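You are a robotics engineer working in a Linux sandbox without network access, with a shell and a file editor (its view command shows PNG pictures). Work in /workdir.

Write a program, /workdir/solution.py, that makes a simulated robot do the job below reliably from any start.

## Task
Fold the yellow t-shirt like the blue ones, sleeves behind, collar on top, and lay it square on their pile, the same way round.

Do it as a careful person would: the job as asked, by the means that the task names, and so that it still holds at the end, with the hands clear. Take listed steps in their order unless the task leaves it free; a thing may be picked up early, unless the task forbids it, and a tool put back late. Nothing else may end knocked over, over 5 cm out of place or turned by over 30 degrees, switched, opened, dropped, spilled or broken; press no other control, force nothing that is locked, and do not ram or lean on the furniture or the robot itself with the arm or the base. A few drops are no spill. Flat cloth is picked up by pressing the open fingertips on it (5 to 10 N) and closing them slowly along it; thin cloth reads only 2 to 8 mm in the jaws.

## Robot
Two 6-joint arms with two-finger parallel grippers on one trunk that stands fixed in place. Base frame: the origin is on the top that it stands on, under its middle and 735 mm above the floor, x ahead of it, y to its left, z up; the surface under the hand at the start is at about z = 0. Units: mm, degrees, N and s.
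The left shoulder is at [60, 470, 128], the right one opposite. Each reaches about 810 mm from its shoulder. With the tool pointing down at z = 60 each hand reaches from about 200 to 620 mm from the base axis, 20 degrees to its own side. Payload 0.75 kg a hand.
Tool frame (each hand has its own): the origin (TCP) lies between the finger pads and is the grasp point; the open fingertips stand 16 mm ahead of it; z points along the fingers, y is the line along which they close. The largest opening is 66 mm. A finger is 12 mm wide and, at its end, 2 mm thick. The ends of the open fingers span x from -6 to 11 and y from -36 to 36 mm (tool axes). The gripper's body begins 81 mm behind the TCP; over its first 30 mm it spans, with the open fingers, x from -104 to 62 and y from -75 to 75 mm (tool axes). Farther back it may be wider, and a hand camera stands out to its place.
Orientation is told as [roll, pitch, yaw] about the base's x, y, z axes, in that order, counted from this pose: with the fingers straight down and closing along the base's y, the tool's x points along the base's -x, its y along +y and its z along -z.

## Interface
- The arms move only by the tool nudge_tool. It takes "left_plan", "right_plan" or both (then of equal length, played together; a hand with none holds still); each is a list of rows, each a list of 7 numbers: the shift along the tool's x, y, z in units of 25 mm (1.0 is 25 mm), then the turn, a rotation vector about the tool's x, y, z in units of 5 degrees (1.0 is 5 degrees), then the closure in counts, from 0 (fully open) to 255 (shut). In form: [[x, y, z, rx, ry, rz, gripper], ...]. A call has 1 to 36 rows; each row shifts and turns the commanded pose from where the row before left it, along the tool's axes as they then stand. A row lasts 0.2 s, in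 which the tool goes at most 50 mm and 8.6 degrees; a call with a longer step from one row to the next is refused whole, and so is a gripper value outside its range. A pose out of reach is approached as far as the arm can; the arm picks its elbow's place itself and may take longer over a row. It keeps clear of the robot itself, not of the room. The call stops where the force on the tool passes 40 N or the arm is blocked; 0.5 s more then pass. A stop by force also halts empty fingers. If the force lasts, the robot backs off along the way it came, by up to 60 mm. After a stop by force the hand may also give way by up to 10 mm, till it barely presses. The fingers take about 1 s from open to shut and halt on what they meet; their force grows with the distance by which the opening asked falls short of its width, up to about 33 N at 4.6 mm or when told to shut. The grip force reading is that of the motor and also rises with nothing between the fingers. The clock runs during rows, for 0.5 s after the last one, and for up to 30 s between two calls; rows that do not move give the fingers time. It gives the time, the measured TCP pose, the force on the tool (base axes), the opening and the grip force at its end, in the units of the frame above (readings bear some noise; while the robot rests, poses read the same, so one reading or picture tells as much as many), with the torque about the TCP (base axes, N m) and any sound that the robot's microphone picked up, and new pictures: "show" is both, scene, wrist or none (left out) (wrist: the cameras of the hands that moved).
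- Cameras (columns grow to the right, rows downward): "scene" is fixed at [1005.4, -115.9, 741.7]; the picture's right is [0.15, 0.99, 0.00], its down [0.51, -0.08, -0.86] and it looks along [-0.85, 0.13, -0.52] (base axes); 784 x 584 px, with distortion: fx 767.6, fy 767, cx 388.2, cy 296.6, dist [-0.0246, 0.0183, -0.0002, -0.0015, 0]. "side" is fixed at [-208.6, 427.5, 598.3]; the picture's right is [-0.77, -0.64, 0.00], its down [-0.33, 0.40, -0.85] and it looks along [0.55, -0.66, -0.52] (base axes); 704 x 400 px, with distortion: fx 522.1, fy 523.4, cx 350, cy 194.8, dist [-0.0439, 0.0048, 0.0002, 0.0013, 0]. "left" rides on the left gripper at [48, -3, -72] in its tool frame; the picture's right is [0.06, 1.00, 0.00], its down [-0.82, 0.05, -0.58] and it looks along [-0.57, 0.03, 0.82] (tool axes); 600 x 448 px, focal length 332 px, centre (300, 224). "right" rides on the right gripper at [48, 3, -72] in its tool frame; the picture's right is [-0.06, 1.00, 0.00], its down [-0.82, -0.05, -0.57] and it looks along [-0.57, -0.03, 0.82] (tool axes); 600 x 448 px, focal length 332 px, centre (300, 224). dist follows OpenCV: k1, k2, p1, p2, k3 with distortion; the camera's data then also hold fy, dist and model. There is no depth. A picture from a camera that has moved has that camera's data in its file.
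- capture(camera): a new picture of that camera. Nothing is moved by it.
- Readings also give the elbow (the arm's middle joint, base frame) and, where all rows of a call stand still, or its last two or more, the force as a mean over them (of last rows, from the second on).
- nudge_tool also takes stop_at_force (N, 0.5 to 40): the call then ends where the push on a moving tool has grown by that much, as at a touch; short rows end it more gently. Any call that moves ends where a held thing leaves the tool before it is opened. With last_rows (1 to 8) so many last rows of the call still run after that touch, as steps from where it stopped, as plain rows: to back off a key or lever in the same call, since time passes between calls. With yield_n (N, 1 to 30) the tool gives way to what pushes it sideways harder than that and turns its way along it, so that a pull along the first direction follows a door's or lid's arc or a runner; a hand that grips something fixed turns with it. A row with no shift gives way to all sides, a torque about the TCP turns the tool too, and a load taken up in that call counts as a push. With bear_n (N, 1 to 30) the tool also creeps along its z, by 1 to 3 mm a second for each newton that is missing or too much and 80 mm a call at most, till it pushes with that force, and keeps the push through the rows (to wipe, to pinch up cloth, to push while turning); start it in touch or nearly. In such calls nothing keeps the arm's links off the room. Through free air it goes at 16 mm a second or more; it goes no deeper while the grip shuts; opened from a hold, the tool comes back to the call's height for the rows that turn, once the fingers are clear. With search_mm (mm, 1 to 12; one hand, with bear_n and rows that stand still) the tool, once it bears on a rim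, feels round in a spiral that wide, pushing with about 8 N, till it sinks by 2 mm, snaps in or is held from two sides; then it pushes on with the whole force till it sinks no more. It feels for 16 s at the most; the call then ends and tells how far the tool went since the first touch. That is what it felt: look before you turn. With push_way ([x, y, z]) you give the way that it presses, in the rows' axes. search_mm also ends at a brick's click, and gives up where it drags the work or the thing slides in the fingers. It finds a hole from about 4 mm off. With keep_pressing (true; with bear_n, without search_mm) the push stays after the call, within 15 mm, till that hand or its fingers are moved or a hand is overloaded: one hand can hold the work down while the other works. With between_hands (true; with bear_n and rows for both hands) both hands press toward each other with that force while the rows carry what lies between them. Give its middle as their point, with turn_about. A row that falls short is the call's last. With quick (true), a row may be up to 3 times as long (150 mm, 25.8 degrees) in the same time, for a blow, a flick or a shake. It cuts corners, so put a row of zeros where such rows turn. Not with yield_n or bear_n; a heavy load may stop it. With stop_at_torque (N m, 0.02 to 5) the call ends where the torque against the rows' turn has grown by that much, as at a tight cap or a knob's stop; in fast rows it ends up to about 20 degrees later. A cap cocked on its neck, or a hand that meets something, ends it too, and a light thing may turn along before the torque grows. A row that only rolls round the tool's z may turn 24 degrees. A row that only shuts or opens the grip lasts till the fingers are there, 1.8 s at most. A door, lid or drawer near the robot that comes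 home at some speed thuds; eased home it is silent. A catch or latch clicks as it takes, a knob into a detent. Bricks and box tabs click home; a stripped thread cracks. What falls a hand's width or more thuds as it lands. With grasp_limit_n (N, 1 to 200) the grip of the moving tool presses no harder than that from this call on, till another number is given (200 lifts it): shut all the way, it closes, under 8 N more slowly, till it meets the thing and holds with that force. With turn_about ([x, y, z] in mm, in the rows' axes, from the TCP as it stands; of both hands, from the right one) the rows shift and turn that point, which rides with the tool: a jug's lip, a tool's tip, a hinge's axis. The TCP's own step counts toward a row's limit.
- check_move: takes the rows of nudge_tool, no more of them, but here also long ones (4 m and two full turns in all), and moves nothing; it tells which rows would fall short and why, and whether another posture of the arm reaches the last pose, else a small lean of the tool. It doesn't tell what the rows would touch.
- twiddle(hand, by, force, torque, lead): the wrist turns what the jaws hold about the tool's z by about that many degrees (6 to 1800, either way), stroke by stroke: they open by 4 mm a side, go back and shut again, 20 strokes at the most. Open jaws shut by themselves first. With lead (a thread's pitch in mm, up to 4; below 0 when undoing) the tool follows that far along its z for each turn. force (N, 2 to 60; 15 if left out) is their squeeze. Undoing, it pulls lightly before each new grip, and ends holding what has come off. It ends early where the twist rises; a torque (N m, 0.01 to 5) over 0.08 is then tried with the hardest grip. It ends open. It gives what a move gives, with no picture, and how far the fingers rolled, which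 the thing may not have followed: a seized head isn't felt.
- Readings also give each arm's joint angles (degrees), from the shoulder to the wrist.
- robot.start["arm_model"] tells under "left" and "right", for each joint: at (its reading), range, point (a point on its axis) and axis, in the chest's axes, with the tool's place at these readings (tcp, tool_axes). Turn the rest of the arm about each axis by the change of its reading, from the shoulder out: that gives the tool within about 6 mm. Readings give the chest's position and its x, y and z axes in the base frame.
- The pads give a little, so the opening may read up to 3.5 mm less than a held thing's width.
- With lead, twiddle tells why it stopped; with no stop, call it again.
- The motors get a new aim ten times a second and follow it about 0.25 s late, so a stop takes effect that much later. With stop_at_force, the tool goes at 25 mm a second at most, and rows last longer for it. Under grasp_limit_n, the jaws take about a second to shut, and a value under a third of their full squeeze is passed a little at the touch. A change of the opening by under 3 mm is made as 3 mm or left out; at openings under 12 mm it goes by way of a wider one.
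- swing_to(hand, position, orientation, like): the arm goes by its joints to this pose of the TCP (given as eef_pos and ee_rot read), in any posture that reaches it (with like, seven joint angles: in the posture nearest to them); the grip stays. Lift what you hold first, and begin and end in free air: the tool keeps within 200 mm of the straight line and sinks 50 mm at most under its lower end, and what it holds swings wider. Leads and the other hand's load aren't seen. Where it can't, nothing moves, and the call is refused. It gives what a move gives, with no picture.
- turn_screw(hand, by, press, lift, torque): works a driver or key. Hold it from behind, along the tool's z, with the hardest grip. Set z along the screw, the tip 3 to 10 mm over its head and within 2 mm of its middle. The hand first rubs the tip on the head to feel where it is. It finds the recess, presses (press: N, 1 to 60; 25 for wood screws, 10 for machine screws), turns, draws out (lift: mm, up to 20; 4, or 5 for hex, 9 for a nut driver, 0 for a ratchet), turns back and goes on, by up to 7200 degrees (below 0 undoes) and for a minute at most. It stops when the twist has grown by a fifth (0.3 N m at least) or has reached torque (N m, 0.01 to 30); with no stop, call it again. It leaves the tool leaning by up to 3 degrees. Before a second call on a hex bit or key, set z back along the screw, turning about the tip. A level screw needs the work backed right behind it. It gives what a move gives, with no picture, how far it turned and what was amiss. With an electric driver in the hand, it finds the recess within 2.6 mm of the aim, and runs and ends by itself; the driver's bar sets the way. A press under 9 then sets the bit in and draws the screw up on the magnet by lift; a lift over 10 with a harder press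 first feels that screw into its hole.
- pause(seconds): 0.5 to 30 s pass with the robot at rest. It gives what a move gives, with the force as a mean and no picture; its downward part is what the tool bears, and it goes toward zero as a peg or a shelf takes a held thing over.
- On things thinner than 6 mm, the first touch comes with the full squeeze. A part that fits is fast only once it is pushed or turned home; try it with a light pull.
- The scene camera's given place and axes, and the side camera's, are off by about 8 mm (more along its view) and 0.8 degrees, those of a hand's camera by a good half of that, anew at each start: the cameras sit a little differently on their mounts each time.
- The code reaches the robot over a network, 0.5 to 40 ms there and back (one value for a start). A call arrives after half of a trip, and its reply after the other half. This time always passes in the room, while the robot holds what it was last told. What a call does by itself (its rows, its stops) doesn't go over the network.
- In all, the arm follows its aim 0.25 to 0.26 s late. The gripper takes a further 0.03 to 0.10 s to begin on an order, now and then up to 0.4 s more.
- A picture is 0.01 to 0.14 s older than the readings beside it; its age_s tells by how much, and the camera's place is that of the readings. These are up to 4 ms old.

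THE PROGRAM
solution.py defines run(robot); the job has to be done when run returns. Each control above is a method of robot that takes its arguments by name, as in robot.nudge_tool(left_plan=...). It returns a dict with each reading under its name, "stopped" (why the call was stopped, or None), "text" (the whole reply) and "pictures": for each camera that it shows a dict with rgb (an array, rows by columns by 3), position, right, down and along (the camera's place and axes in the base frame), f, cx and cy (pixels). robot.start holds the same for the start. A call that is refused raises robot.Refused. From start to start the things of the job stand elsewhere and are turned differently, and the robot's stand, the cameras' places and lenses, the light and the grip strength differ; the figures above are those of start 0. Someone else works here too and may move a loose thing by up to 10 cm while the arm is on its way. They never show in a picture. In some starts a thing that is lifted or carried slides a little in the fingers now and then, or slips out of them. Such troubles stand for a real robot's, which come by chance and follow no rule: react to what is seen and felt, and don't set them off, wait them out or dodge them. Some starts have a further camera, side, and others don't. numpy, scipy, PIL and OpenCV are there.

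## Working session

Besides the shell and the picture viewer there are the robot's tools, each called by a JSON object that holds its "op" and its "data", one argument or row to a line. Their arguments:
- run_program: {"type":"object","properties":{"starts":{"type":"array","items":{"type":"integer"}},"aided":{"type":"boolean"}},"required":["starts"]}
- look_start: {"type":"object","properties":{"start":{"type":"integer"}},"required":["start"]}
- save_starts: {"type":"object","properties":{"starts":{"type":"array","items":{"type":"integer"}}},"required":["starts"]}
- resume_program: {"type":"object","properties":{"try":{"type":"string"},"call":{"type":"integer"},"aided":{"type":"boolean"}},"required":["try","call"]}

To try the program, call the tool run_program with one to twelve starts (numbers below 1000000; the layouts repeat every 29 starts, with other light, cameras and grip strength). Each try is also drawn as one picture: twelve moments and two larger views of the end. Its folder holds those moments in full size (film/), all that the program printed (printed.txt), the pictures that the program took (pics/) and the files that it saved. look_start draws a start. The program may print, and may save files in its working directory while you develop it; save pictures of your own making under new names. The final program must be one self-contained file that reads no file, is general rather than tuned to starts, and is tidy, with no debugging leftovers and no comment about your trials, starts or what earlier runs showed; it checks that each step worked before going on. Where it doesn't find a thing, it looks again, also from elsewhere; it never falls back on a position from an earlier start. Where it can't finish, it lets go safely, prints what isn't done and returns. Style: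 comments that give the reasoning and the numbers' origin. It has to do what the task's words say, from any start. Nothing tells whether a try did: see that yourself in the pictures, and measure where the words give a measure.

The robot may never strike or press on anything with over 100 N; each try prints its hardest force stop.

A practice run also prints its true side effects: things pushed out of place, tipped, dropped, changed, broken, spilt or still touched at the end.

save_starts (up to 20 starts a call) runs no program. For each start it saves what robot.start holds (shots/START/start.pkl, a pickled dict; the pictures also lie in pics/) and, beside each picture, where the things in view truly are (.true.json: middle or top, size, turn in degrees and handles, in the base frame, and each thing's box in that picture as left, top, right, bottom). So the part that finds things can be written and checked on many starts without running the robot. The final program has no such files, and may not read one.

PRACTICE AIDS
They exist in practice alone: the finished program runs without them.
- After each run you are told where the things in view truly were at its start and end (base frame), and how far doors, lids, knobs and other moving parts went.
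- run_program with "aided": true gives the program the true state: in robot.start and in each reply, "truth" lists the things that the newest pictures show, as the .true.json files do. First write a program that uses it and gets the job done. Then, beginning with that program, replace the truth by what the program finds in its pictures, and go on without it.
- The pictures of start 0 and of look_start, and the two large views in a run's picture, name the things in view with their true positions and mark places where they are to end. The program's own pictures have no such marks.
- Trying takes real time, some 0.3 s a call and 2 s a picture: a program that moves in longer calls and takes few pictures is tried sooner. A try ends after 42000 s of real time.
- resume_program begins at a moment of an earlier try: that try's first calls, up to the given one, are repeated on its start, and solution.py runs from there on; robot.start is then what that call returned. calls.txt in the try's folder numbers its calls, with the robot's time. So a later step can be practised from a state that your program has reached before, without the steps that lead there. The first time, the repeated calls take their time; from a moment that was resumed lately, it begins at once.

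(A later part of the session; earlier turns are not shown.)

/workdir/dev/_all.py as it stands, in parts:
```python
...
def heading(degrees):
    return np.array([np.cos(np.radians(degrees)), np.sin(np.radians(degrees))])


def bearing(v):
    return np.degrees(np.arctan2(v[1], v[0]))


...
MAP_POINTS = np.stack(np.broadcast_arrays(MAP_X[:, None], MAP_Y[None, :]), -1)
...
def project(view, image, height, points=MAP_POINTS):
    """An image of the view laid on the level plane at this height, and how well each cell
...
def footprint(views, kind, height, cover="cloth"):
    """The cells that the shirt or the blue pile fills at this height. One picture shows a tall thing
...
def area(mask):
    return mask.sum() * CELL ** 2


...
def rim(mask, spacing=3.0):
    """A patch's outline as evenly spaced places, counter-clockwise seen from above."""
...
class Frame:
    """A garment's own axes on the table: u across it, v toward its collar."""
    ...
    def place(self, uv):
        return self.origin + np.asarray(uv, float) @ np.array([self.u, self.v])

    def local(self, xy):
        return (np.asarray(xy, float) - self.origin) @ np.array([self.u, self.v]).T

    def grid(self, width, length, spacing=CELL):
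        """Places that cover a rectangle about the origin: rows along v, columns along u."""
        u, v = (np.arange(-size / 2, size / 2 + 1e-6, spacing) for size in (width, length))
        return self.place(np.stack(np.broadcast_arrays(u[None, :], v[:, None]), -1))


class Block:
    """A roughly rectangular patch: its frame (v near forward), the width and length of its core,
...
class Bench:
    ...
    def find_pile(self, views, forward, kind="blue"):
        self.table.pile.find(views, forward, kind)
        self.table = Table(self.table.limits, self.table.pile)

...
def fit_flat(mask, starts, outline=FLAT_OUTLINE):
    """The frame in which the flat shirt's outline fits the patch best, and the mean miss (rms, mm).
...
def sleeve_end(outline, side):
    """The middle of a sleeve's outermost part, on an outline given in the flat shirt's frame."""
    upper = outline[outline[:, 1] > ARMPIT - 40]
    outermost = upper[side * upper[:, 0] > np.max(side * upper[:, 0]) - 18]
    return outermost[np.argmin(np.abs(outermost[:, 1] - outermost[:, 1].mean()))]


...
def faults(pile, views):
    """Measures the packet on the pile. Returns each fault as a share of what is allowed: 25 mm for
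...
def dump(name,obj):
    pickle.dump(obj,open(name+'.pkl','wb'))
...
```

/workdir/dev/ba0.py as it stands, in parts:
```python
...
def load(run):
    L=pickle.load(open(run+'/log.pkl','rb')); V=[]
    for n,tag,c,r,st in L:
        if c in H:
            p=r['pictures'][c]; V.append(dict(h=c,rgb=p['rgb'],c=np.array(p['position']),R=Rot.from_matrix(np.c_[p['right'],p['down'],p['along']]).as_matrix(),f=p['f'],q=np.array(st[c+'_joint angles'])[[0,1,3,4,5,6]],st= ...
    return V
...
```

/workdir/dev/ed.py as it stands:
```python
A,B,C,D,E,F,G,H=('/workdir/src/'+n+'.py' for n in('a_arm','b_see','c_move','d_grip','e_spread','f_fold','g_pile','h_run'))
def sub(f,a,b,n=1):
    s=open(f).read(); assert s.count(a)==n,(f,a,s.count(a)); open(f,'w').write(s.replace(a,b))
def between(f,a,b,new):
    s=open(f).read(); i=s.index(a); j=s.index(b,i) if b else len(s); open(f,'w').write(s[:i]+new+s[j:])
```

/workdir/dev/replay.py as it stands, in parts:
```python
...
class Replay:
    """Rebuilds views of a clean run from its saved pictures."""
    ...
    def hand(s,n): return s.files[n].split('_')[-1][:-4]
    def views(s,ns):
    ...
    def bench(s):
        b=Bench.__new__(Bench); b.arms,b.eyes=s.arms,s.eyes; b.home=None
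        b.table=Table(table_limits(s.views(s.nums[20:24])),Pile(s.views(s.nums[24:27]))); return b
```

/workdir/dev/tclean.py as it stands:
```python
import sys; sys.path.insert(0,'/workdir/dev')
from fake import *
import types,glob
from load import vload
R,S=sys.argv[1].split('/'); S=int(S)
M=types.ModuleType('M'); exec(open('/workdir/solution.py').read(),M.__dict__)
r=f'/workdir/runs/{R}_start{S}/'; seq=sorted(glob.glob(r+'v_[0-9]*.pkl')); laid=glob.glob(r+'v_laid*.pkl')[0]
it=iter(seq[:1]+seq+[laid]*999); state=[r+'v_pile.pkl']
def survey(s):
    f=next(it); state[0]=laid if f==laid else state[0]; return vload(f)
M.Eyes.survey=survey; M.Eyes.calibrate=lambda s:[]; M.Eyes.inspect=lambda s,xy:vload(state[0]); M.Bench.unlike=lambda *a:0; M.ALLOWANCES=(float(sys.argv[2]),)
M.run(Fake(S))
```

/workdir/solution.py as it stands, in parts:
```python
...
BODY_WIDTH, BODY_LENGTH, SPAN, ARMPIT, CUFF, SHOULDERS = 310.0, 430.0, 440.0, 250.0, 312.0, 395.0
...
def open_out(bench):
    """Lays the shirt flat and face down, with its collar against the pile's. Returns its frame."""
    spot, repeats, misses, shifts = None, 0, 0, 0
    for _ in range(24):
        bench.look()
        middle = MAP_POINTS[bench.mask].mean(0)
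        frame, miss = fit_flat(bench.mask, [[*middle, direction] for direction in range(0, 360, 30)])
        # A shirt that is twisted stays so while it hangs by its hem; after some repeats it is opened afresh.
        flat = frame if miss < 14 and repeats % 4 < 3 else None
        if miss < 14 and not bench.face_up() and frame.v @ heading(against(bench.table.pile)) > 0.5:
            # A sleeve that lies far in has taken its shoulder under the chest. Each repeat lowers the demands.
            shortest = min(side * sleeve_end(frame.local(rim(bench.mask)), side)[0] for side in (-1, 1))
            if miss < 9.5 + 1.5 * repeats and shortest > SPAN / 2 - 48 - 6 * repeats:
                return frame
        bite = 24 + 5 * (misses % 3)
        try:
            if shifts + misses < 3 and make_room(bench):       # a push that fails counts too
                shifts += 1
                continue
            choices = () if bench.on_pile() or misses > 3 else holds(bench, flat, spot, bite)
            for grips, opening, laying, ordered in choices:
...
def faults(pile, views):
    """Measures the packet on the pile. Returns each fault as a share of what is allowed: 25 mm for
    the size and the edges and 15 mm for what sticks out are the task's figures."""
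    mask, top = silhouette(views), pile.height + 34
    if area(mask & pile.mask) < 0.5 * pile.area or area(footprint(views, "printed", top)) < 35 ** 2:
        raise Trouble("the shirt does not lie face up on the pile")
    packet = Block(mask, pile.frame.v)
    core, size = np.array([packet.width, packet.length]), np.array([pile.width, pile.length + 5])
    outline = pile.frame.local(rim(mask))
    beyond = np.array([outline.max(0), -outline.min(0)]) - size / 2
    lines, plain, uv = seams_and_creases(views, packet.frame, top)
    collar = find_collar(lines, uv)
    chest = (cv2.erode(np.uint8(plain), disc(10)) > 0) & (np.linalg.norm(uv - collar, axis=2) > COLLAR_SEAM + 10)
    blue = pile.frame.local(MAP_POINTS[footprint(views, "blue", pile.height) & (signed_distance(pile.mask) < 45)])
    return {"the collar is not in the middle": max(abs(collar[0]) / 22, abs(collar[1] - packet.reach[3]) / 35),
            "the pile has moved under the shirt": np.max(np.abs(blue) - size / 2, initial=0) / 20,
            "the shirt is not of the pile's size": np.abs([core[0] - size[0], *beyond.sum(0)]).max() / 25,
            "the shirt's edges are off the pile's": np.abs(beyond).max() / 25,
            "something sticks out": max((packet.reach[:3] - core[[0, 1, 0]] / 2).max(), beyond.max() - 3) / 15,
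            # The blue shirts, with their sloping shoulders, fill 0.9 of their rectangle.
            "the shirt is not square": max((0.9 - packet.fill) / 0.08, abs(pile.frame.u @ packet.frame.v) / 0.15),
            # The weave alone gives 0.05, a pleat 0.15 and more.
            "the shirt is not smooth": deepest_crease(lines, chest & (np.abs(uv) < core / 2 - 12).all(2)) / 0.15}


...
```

View /workdir/view/f1.jpg

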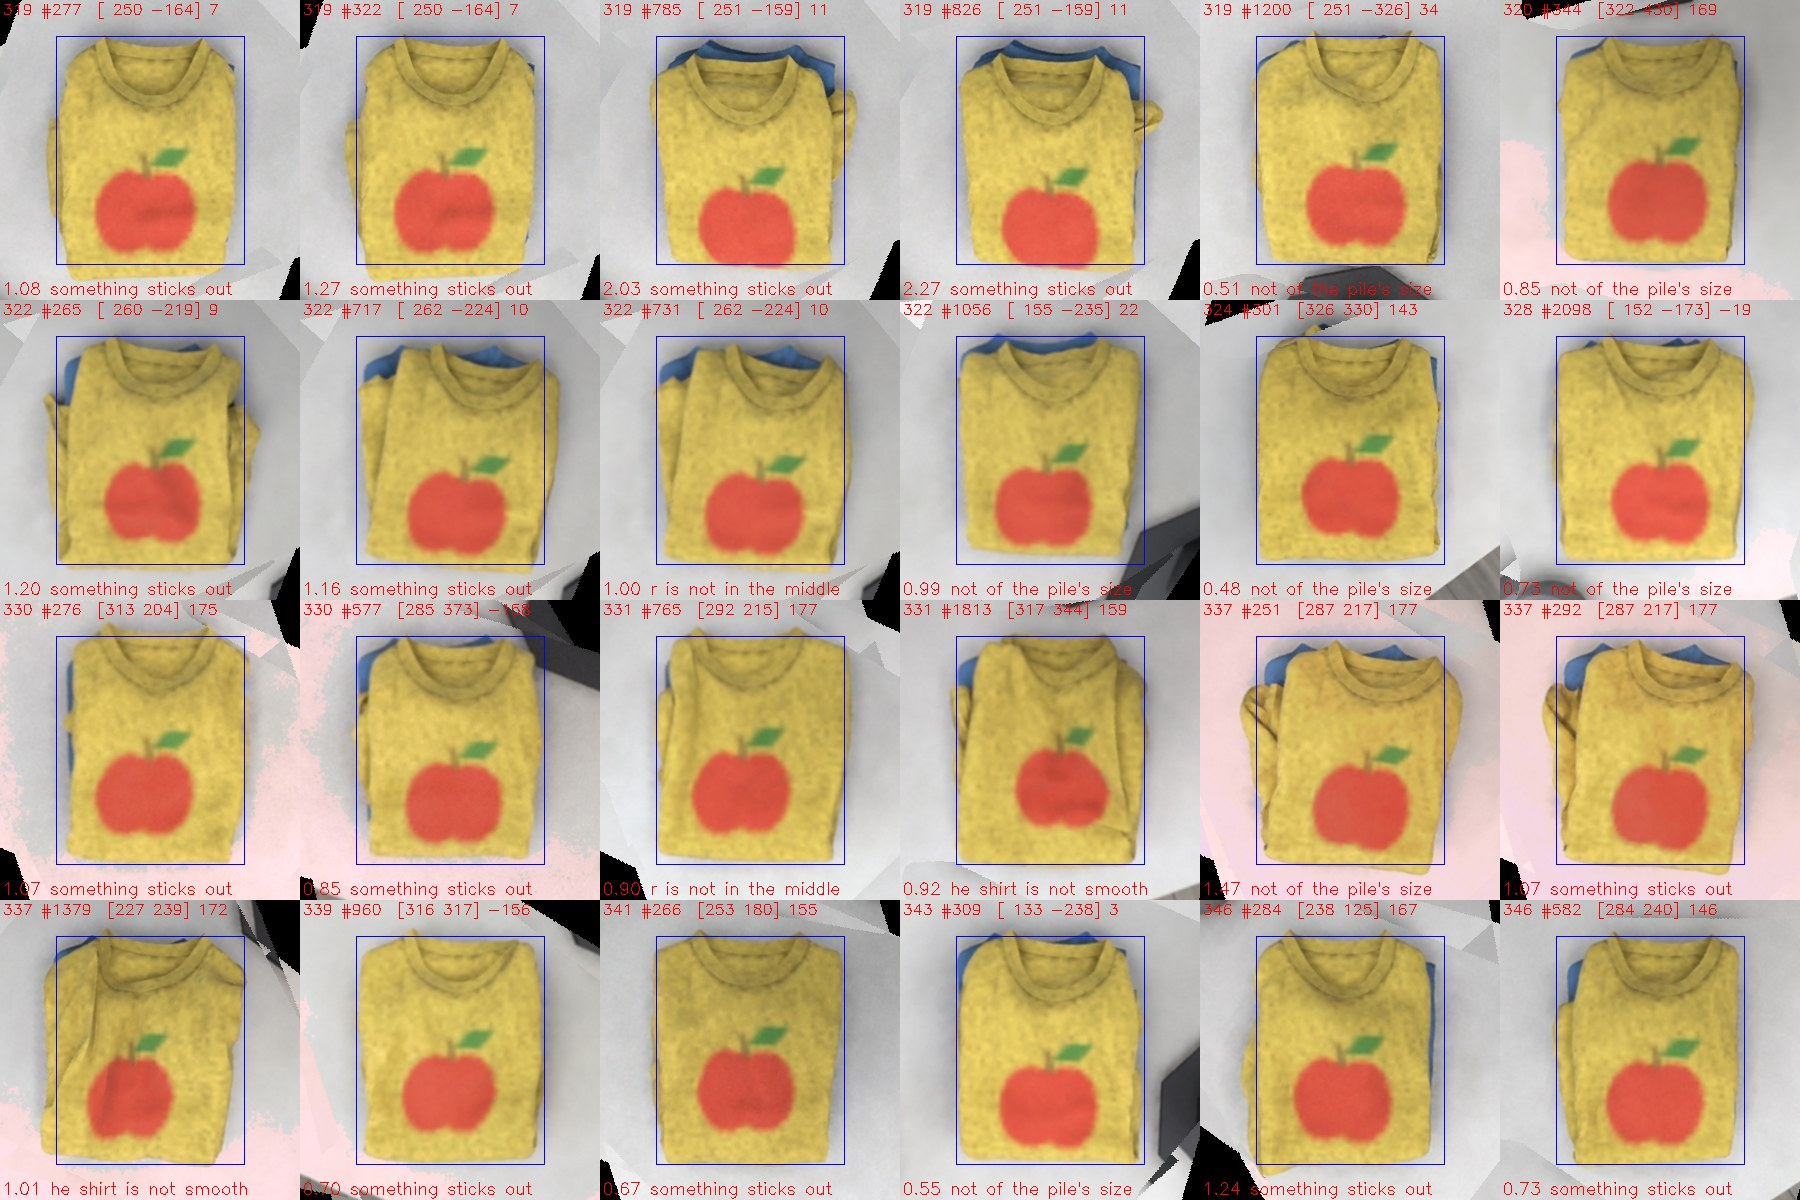

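```bash
cd /workdir/dev; cat st33.py | head -30; cat > fl39.py <<'EOF'
from replay import *
from multiprocessing import Pool
def one(d):
    r=Replay(d); N=r.nums; out=[]; i=27
    while i<len(N)-3:
        t=N[i:i+4]
        if t[1]==t[0]+1 and t[3]==t[2]+1 and t[2]-t[0]<=4:
            vs=r.views(t); i+=4
            nxt=N[i:i+2]
            if len(nxt)==2 and nxt[1]==nxt[0]+1 and nxt[0]-t[3]<=4 and (i+2>=len(N) or N[i+2]-nxt[1]>3): i+=2
            m=footprint(vs,'shirt',4.0)
            if area(m)<90**2: continue
            mid=MAP_POINTS[m].mean(0); fr,miss=fit_flat(m,[[*mid,a] for a in range(0,360,30)])
            up=area(footprint(vs,'printed',4.0))>35**2
            try: sl=[side*sleeve_end(fr.local(rim(m)),side)[0] for side in(-1,1)]
            except Exception: sl=[0,0]
            F=Frame(fr.place((0,215)),fr.v) if miss<20 else Frame(mid,heading(0))
            P=F.grid(520,520,2.0)[::-1][:260,:260]; col=np.zeros((260,260,3),np.float32); best=np.zeros((260,260))
            for v in vs:
                l,q=project(v,v.colour,4.,P); col[q>best]=l[q>best]; best=np.maximum(best,q)
            im=np.ascontiguousarray(np.clip(col[...,::-1]*215,0,255).astype(np.uint8))
            out.append(dict(s=d[-3:],n=t[0],miss=miss,up=up,sl=sl,area=area(m),dirn=bearing(fr.v),im=im,fr=(fr.origin,fr.v),mask=np.packbits(m)))
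        else: i+=1
    return out
if __name__=='__main__':
    ds=[d for a in sys.argv[2:] for d in sorted(glob.glob(f'/workdir/runs/{a}'))]
    with Pool(2) as P: res=P.map(one,ds,1)
    pickle.dump(res,open(f'/tmp/fl_{sys.argv[1]}.pkl','wb'))
EOF
cat > flsheet.py <<'EOF'
import pickle,sys,cv2,numpy as np
res=pickle.load(open(f'/tmp/fl_{sys.argv[1]}.pkl','rb')); ims=[]
for o in res:
    for e in o:
        if eval(sys.argv[2],dict(e)):
            im=e['im'].copy(); cv2.putText(im,f"{e['s']}#{e['n']} m{e['miss']:.1f} {e['dirn']:.0f}",(2,14),0,.5,(0,0,255),1); cv2.putText(im,f"{e['sl'][0]:.0f} {e['sl'][1]:.0f} A{e['area']/1000:.0f}",(2,254),0,.5,(0,0,255),1); ims.append(im)
cols=7
while len(ims)%cols: ims.append(ims[0]*0)
cv2.imwrite('/workdir/view/a.jpg',np.vstack([np.hstack(ims[i:i+cols]) for i in range(0,len(ims),cols)]),[1,88])
EOF
export OMP_NUM_THREADS=1 OPENBLAS_NUM_THREADS=1; time python3 fl39.py a 039_start331 039_start337; python3 flsheet.py a "(s=='331' and 1391<n<1700) or (s=='337' and 951<n<1300)"; (nohup python3 fl39.py b '039_start*' > /tmp/flb.log 2>&1; nohup python3 fl39.py c '033_start29[24678]' '033_start30*' > /tmp/flc.log 2>&1 ) &
```

```text
from replay import *
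from laid import render,sheet
from multiprocessing import Pool
# flat / one side / strip / packet / laid for every attempt of a clean run
def groups(r):
    N=r.nums; i=27; out=[]
    while i<len(N)-2:
        t=N[i:i+4]
        if len(t)==4 and [r.hand(n) for n in t]==['left','right']*2 and t[1]-t[0]==1 and t[3]-t[2]==1 and t[2]-t[1]<=3: out.append(('S',t)); i+=4; continue
        t=t[:3]
        if len({r.hand(n) for n in t})==1 and t[2]-t[0]<=7 and t[1]-t[0]>=2 and t[2]-t[1]>=2 and (t[2]+1 not in r.files) and (t[0]-1 not in r.files): out.append(('I',t)); i+=3; continue
        i+=1
    return out
def top(vs,fr,h,w,l):
    P=fr.grid(w,l,1.0)[::-1][:l,:w]; col=np.zeros(P.shape[:2]+(3,),np.float32); best=np.zeros(P.shape[:2])
    qs=[project(v,v.colour,h,P) for v in vs]; k=np.argmax([(q>0).mean()+.02*q.mean() for _,q in qs])
    for i,(laid,q) in enumerate(qs): q=q*(5 if i==k else 1); col[q>best]=laid[q>best]; best=np.maximum(best,q)
    return np.ascontiguousarray(np.clip(col[...,::-1]*215,0,255).astype(np.uint8))
def one(d):
    H=pickle.load(open(f'/tmp/hist{sys.argv[1]}.pkl','rb'))[d][1]; firsts=[(b[0],b[2]) for a,b in zip([None]+H,H) if a is None and b]
    r=Replay(d); b=r.bench(); p=b.table.pile; G=groups(r); out=[]
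    for n,im in firsts:
        S=[t for k,t in G if k=='S' and t[0]<n][::-1]; fwd=heading(against(p)); st={}
        for t in S[1:12]:
            vs=r.views(t); m=footprint(vs,'shirt',4.); k=Block(m,fwd)
            if k.length<300: st['packet']=vs
            elif 'strip' not in st: st['strip']=vs; fr=k.frame
            elif k.width<265: st.setdefault('one',vs)
            else: st['flat']=vs; break
        I=[t for k,t in G if k=='I' and t[0]<=n]; b.find_pile(r.views(I[-2]),p.frame.v)
real	0m36.799s
user	0m59.735s
sys	0m4.560s
```

View /workdir/view/a.jpg

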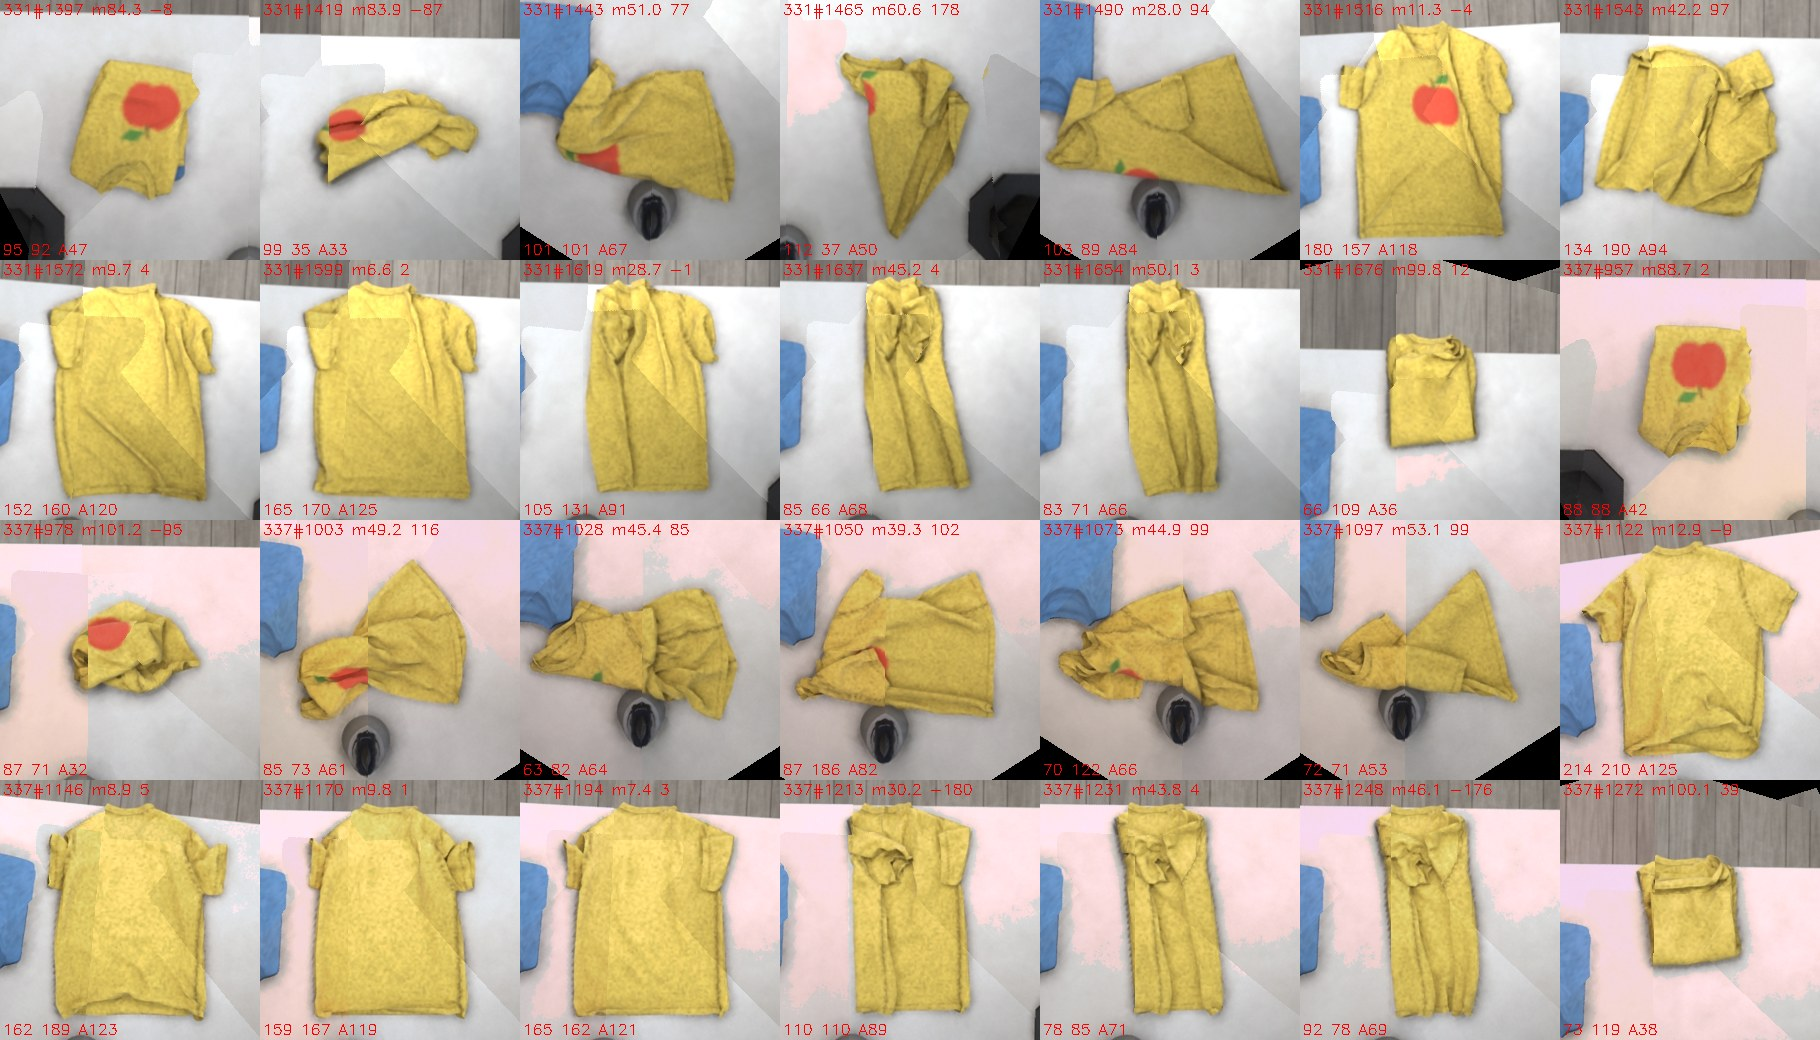

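```bash
cd /workdir/dev; for i in $(seq 56); do [ -f /tmp/fl_c.pkl ] && break; sleep 10; done; cat /tmp/flb.log /tmp/flc.log; ls /tmp/hist033.pkl; cat > link.py <<'EOF'
import pickle,numpy as np
rows=[]
for tag,run in (('b','039'),('c','033')):
    H={d[-3:]:l for d,(l,_) in pickle.load(open(f'/tmp/hist{run}.pkl','rb')).items()}
    for o in pickle.load(open(f'/tmp/fl_{tag}.pkl','rb')):
        s=o[0]['s']; L=[(int(l.split()[1][1:]),'M' in l,[float(x) for x in l.replace('M','').split()[2:]]) for l in H[s]]
        acc=[i for i,e in enumerate(o[:-2]) if e['miss']<14 and not e['up'] and o[i+1]['n']-e['n']<=21 and not o[i+1]['up'] and o[i+1]['area']<e['area']-3000 and not (i and o[i-1]['miss']<14 and e['n']-o[i-1]['n']<=21)]
        for k,i in enumerate(acc):
            e=o[i]; end=o[acc[k+1]]['n'] if k+1<len(acc) else 1e9
            ls=[l for l in L if e['n']<l[0]<end]; pre=[]
            for l in ls:
                if l[1]: break
                pre.append(l)
            hist=[f"{min(p['sl']):.0f}{'u' if p['up'] else ''}" if p['miss']<14 else '-' for p in o[max(i-4,0):i]]
            rows.append((min(e['sl']),f"{s}#{e['n']:<5d} dir {e['dirn']:5.0f} miss {e['miss']:4.1f} sl {e['sl'][0]:.0f} {e['sl'][1]:.0f} A{e['area']/1000:.0f} {'PASS' if end==1e9 else '    '} "+(' '.join(f'{v:.2f}' for v in pre[-1][2]) if pre else 'no packet')+'  '+' '.join(hist)))
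print('collar moved size edges stick square smooth')
for _,t in sorted(rows): print(t)
EOF
python3 link.py
```

```text
/tmp/hist033.pkl
collar moved size edges stick square smooth
331#968   dir    -1 miss  3.9 sl 181 161 A133      0.18 0.00 0.77 0.64 0.87 0.31 0.50  172u - 144 158
337#1194  dir     3 miss  7.4 sl 165 162 A121 PASS 0.23 0.00 0.51 0.61 0.82 0.31 0.83  - 210 162 159
307#2030  dir  -176 miss  4.3 sl 164 185 A130 PASS 0.30 0.00 0.89 0.90 0.86 0.30 0.42  - 194u - 151
331#1599  dir     2 miss  6.6 sl 165 170 A125 PASS 0.41 0.00 0.70 0.61 0.82 0.66 0.86  - 157u - 152
297#872   dir   168 miss  5.3 sl 187 167 A128 PASS 0.68 0.00 0.16 1.17 1.62 0.13 0.81  - - 208u -
337#452   dir     0 miss 10.0 sl 170 174 A121      0.33 0.00 2.46 1.25 2.40 1.62 0.32  - - 166u -
339#791   dir     9 miss  8.4 sl 171 228 A128 PASS 0.36 0.00 0.52 0.28 0.67 0.27 0.39  - - - -
337#765   dir     6 miss  3.6 sl 171 200 A132      0.64 0.00 0.83 0.49 1.47 0.95 0.41  - - 198u -
346#420   dir    -0 miss  7.8 sl 224 172 A132 PASS 0.77 0.00 0.61 0.31 0.70 0.42 0.50  - - - 171
304#782   dir   166 miss  8.1 sl 179 175 A123 PASS 0.41 0.00 0.72 0.40 0.53 0.13 0.52  - - - -
339#540   dir    -5 miss  8.9 sl 176 248 A133      0.50 0.00 0.72 0.62 1.28 0.64 0.41  - - 215u -
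296#717   dir     0 miss  4.5 sl 197 179 A133 PASS 0.31 0.00 0.48 0.59 0.78 0.83 0.34  - - - -
319#1032  dir   172 miss  6.3 sl 216 179 A135 PASS 0.50 0.00 0.62 0.51 0.65 0.40 0.40  - - - -
322#591   dir   168 miss  5.1 sl 179 188 A129 PASS 0.06 0.00 0.91 0.49 0.79 0.41 0.35  - - - -
307#1136  dir   180 miss 12.2 sl 187 180 A125      0.82 0.00 0.84 1.15 1.72 0.33 0.37  - 173 178 176
296#442   dir    -2 miss  9.2 sl 181 185 A127      0.55 0.00 0.78 0.77 1.16 1.02 1.13  - - - -
300#588   dir   168 miss  6.3 sl 182 224 A134 PASS 0.68 0.00 0.79 0.96 1.40 0.46 0.42  - - - -
307#851   dir  -176 miss  6.6 sl 229 183 A137      0.27 0.00 1.33 0.68 0.39 0.44 0.43  - - 168 166
328#606   dir   171 miss  6.5 sl 198 185 A131      1.09 0.00 0.53 0.38 0.89 0.52 0.40  - - - -
331#641   dir     3 miss  4.9 sl 230 186 A135      0.90 0.00 0.49 0.51 0.65 0.09 0.53  - - 182u -
294#502   dir    -2 miss  8.6 sl 196 186 A128 PASS 0.45 0.00 0.67 0.61 0.81 0.33 0.35  - - 177u -
307#1588  dir   180 miss  6.3 sl 188 200 A131      0.86 0.00 1.87 2.00 3.13 0.99 0.61  - - - -
331#1267  dir     3 miss  3.4 sl 188 204 A138      0.64 0.00 1.23 1.40 2.13 1.01 0.45  - - 194u -
346#121   dir    -3 miss  6.7 sl 225 190 A129      0.43 0.00 0.56 0.83 1.18 0.05 0.35  - -
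328#1637  dir   177 miss  8.4 sl 190 210 A131      0.27 0.00 1.22 1.03 1.75 1.03 0.45  - - - 187
297#120   dir   158 miss  4.9 sl 195 204 A137      0.95 0.00 0.60 0.51 0.63 0.42 0.86  - -
328#974   dir   171 miss  8.7 sl 208 198 A129      0.37 0.00 1.25 0.74 1.22 0.65 0.47  - - 169u -
328#1911  dir   171 miss  7.1 sl 200 218 A132 PASS 0.45 0.00 0.68 0.40 0.55 0.14 0.38  - - - 189
304#118   dir   160 miss  4.3 sl 203 229 A137      0.50 0.00 1.48 1.00 1.47 0.58 0.40  - -
296#139   dir    -0 miss  4.8 sl 221 240 A140      0.46 0.00 0.57 0.75 1.05 0.25 0.73  - - 223
```

```bash
cd /workdir; python3 - <<'EOF'
import sys
sys.path.insert(0,'/workdir/dev')
from ed import *
sub(E,"""        flat = frame if miss < 14 and repeats % 4 < 3 else None
""","""        afresh, hangs = divmod(repeats, 4)
        flat = frame if miss < 14 and hangs < 3 else None
""")
sub(E,"""            # A sleeve that lies far in has taken its shoulder under the chest. Each repeat lowers the demands.
""","""            # A sleeve that lies far in has taken its shoulder under the chest, which leaves a pleat. Each hanging
            # lowers the demand on the outline, but only opening the shirt afresh lowers that on the sleeves.
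""")
sub(E,"if miss < 9.5 + 1.5 * repeats and shortest > SPAN / 2 - 48 - 6 * repeats:","if miss < 9.5 + 1.5 * hangs and shortest > SPAN / 2 - 48 - 6 * afresh:")
sub(H,"""            # The weave alone gives 0.05, a pleat 0.15 and more.
""","""            # The weave and soft waves give 0.05 to 0.07, a pleat 0.11 and more.
""")
sub(H,"core / 2 - 12).all(2)) / 0.15}","core / 2 - 12).all(2)) / 0.11}")
EOF
cat src/[a-y]_*.py > solution.py; diff solution_v10.py solution.py; awk 'length>120' solution.py | wc -l; grep -rn "monotonic\|time\.time\|perf_counter" dev/*.py dev/*.sh src/z* 2>/dev/null | head; grep -il "wall\|real\|monot" runs/*/log.txt runs/*/printed.txt 2>/dev/null | head; tail -3 runs/032_start194/log.txt runs/032_start194/printed.txt; python3 dev/tclean.py 022/26 .85; python3 - <<'EOF'
import pickle
for d,(l,_) in pickle.load(open('/tmp/hist033.pkl','rb')).items(): print(l[-1])
EOF
```

```text
1323c1323,1324
<         flat = frame if miss < 14 and repeats % 4 < 3 else None
---
>         afresh, hangs = divmod(repeats, 4)
>         flat = frame if miss < 14 and hangs < 3 else None
1325c1326,1327
<             # A sleeve that lies far in has taken its shoulder under the chest. Each repeat lowers the demands.
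---
>             # A sleeve that lies far in has taken its shoulder under the chest, which leaves a pleat. Each hanging
>             # lowers the demand on the outline, but only opening the shirt afresh lowers that on the sleeves.
1327c1329
<             if miss < 9.5 + 1.5 * repeats and shortest > SPAN / 2 - 48 - 6 * repeats:
---
>             if miss < 9.5 + 1.5 * hangs and shortest > SPAN / 2 - 48 - 6 * afresh:
1781,1782c1783,1784
<             # The weave alone gives 0.05, a pleat 0.15 and more.
<             "the shirt is not smooth": deepest_crease(lines, chest & (np.abs(uv) < core / 2 - 12).all(2)) / 0.15}
---
>             # The weave and soft waves give 0.05 to 0.07, a pleat 0.11 and more.
>             "the shirt is not smooth": deepest_crease(lines, chest & (np.abs(uv) < core / 2 - 12).all(2)) / 0.11}
0
dev/_all.py:1863:    bench, began, undone = Bench(robot), time.monotonic(), []
dev/_all.py:1880:        if succeeds(fold_and_stack, bench, allowed) or (time.monotonic() - began) * (1 + 2 / count) > TIME_GIVEN:
dev/_all.py:1890:T0=time.time()
dev/_all.py:1899:            t=time.time(); r=getattr(s.r,name)(**kw); s.n+=1
dev/_all.py:1904:                log(f"  c{s.n} t={r['t']} (+{r['t']-s.t:.1f} sim, {time.time()-t:.0f} real)",len(kw.get(hs[0]+'_plan')) if hs else name,{k:v for k,v in kw.items() if 'plan' not in k} or '',*[f"{h[0]}:{np.round(r[h+'_eef_pos']).astype(int).tolist()} F{np.round(r[h+'_ft_force']).astype(int).tolist()} w{r[h+'_width']}" for h in hs],odd or '')
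dev/e13.py:2:    arms=Arms(robot); rng=np.random.default_rng(START); travel(arms,{h:REST_POSE for h in HANDS}); out=[]; t0=time.time()
dev/e13.py:3:    while len(out)<450 and time.time()-t0<500:
dev/e15.py:10:        n[0]+=1; vdump(f'v_laid{n[0]}',views); dump(f'pile{n[0]}',{**pile.__dict__,'frame':(pile.frame.origin,pile.frame.v)}); log(f'MEASURE laid{n[0]} call',robot.n,'min',round((time.time()-T0)/60))
dev/e15.py:15:        if time.time()-T0>CAP*60: raise Cap()
dev/e15.py:21:    log('END call',robot.n,'min',round((time.time()-T0)/60),blue(robot))
runs/007_start0/log.txt
runs/007_start1/log.txt
runs/007_start10/log.txt
runs/007_start13/log.txt
runs/007_start20/log.txt
runs/007_start21/log.txt
runs/007_start24/log.txt
runs/007_start26/log.txt
runs/007_start3/log.txt
runs/007_start4/log.txt
Not done: something sticks out
292 #336   0.32 0.00 0.76 0.53 0.68 0.08 0.39
294 #663   0.41 0.00 0.65 0.67 0.92 0.06 0.34
296 #879   0.27 0.00 0.42 0.40 0.46 0.30 0.33
297 #1090   0.64 0.00 0.24 0.13 0.26 0.01 0.79
298 #326   0.45 0.00 0.68 1.10 1.64 0.09 0.57
299 #1260 M 0.45 0.00 0.34 0.20 0.61 0.23 1.05
300 #1150   0.41 0.00 0.76 0.45 0.46 0.13 0.74
303 #310   0.27 0.00 0.59 0.12 0.72 0.37 0.59
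304 #977   0.41 0.00 0.72 0.24 0.46 0.17 0.49
305 #365   0.33 0.00 0.63 0.42 0.50 0.02 0.36
306 #367   0.38 0.00 0.44 0.29 0.78 0.06 0.55
307 #2201   0.21 0.19 0.85 0.28 0.48 0.02 0.37
tail: option used in invalid context -- 3
```

```bash
cd /workdir/dev; grep -h "END call" ../runs/032_start19[4-6]/log.txt | cut -c1-40; cat > cr.py <<'EOF'
from replay import *
import _all
from multiprocessing import Pool
def one(d):
    r=Replay(d); b=r.bench(); p=b.table.pile; N=r.nums; i=27; out=[]; got={}
    orig=_all.deepest_crease
    def spy(lines,where): got.update(lines=lines.astype(np.float16),where=where); got['v']=orig(lines,where); return got['v']
    _all.deepest_crease=spy
    while i<len(N)-2:
        t=N[i:i+3]
        if len({r.hand(n) for n in t})==1 and t[2]-t[0]<=7 and t[1]-t[0]>=2 and t[2]-t[1]>=2 and (t[2]+1 not in r.files) and (t[0]-1 not in r.files):
            vs=r.views(t); i+=3
            if area(footprint(vs,'blue',p.height))>0.9*p.area: b.find_pile(vs,p.frame.v); continue
            blk=Block(footprint(vs,'cloth',p.height),p.frame.v)
            if np.linalg.norm(blk.frame.origin-p.frame.origin)>28: b.find_pile(vs,p.frame.v,'cloth')
            try: faults(p,vs)
            except Exception: continue
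            out.append(dict(got,name=f'{d[-3:]}#{t[0]}'))
        else: i+=1
    _all.deepest_crease=orig
    return out
if __name__=='__main__':
    ds=sorted(glob.glob('/workdir/runs/03[39]_start*'))
    with Pool(2) as P: res=P.map(one,ds,1)
    pickle.dump(sum(res,[]),open('/tmp/cr.pkl','wb'))
EOF
export OMP_NUM_THREADS=1 OPENBLAS_NUM_THREADS=1; time python3 cr.py; cat > crs.py <<'EOF'
import pickle,cv2,numpy as np
E=pickle.load(open('/tmp/cr.pkl','rb')); ims=[]; last=('',0)
for e in E:
    s,n=e['name'].split('#'); n=int(n)
    if e['v']>0.08 and not (s==last[0] and n-last[1]<45):
        last=(s,n); g=np.uint8(np.clip(128+e['lines'].astype(float)*600,0,255)); im=cv2.cvtColor(g,cv2.COLOR_GRAY2BGR)
        cv2.drawContours(im,cv2.findContours(np.uint8(e['where']),cv2.RETR_LIST,1)[0],-1,(0,200,0),1); im=np.ascontiguousarray(im[::-1][15:-15,25:-25])
        cv2.putText(im,f"{e['name']} {e['v']:.3f}",(2,14),0,.5,(0,0,255),1); ims.append(im)
cols=8; print(len(E),len(ims))
while len(ims)%cols: ims.append(ims[0]*0)
cv2.imwrite('/workdir/view/a.jpg',np.vstack([np.hstack(ims[i:i+cols]) for i in range(0,len(ims),cols)]),[1,88])
EOF
python3 crs.py
```

```text
END call 299 min 81 [([336, 196, 31], -1
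END call 305 min 84 [([256, -164, 31], 9
END call 263 min 85 [([253, 189, 31], 15
259 44
real	2m36.439s
user	4m35.068s
sys	0m26.051s
```

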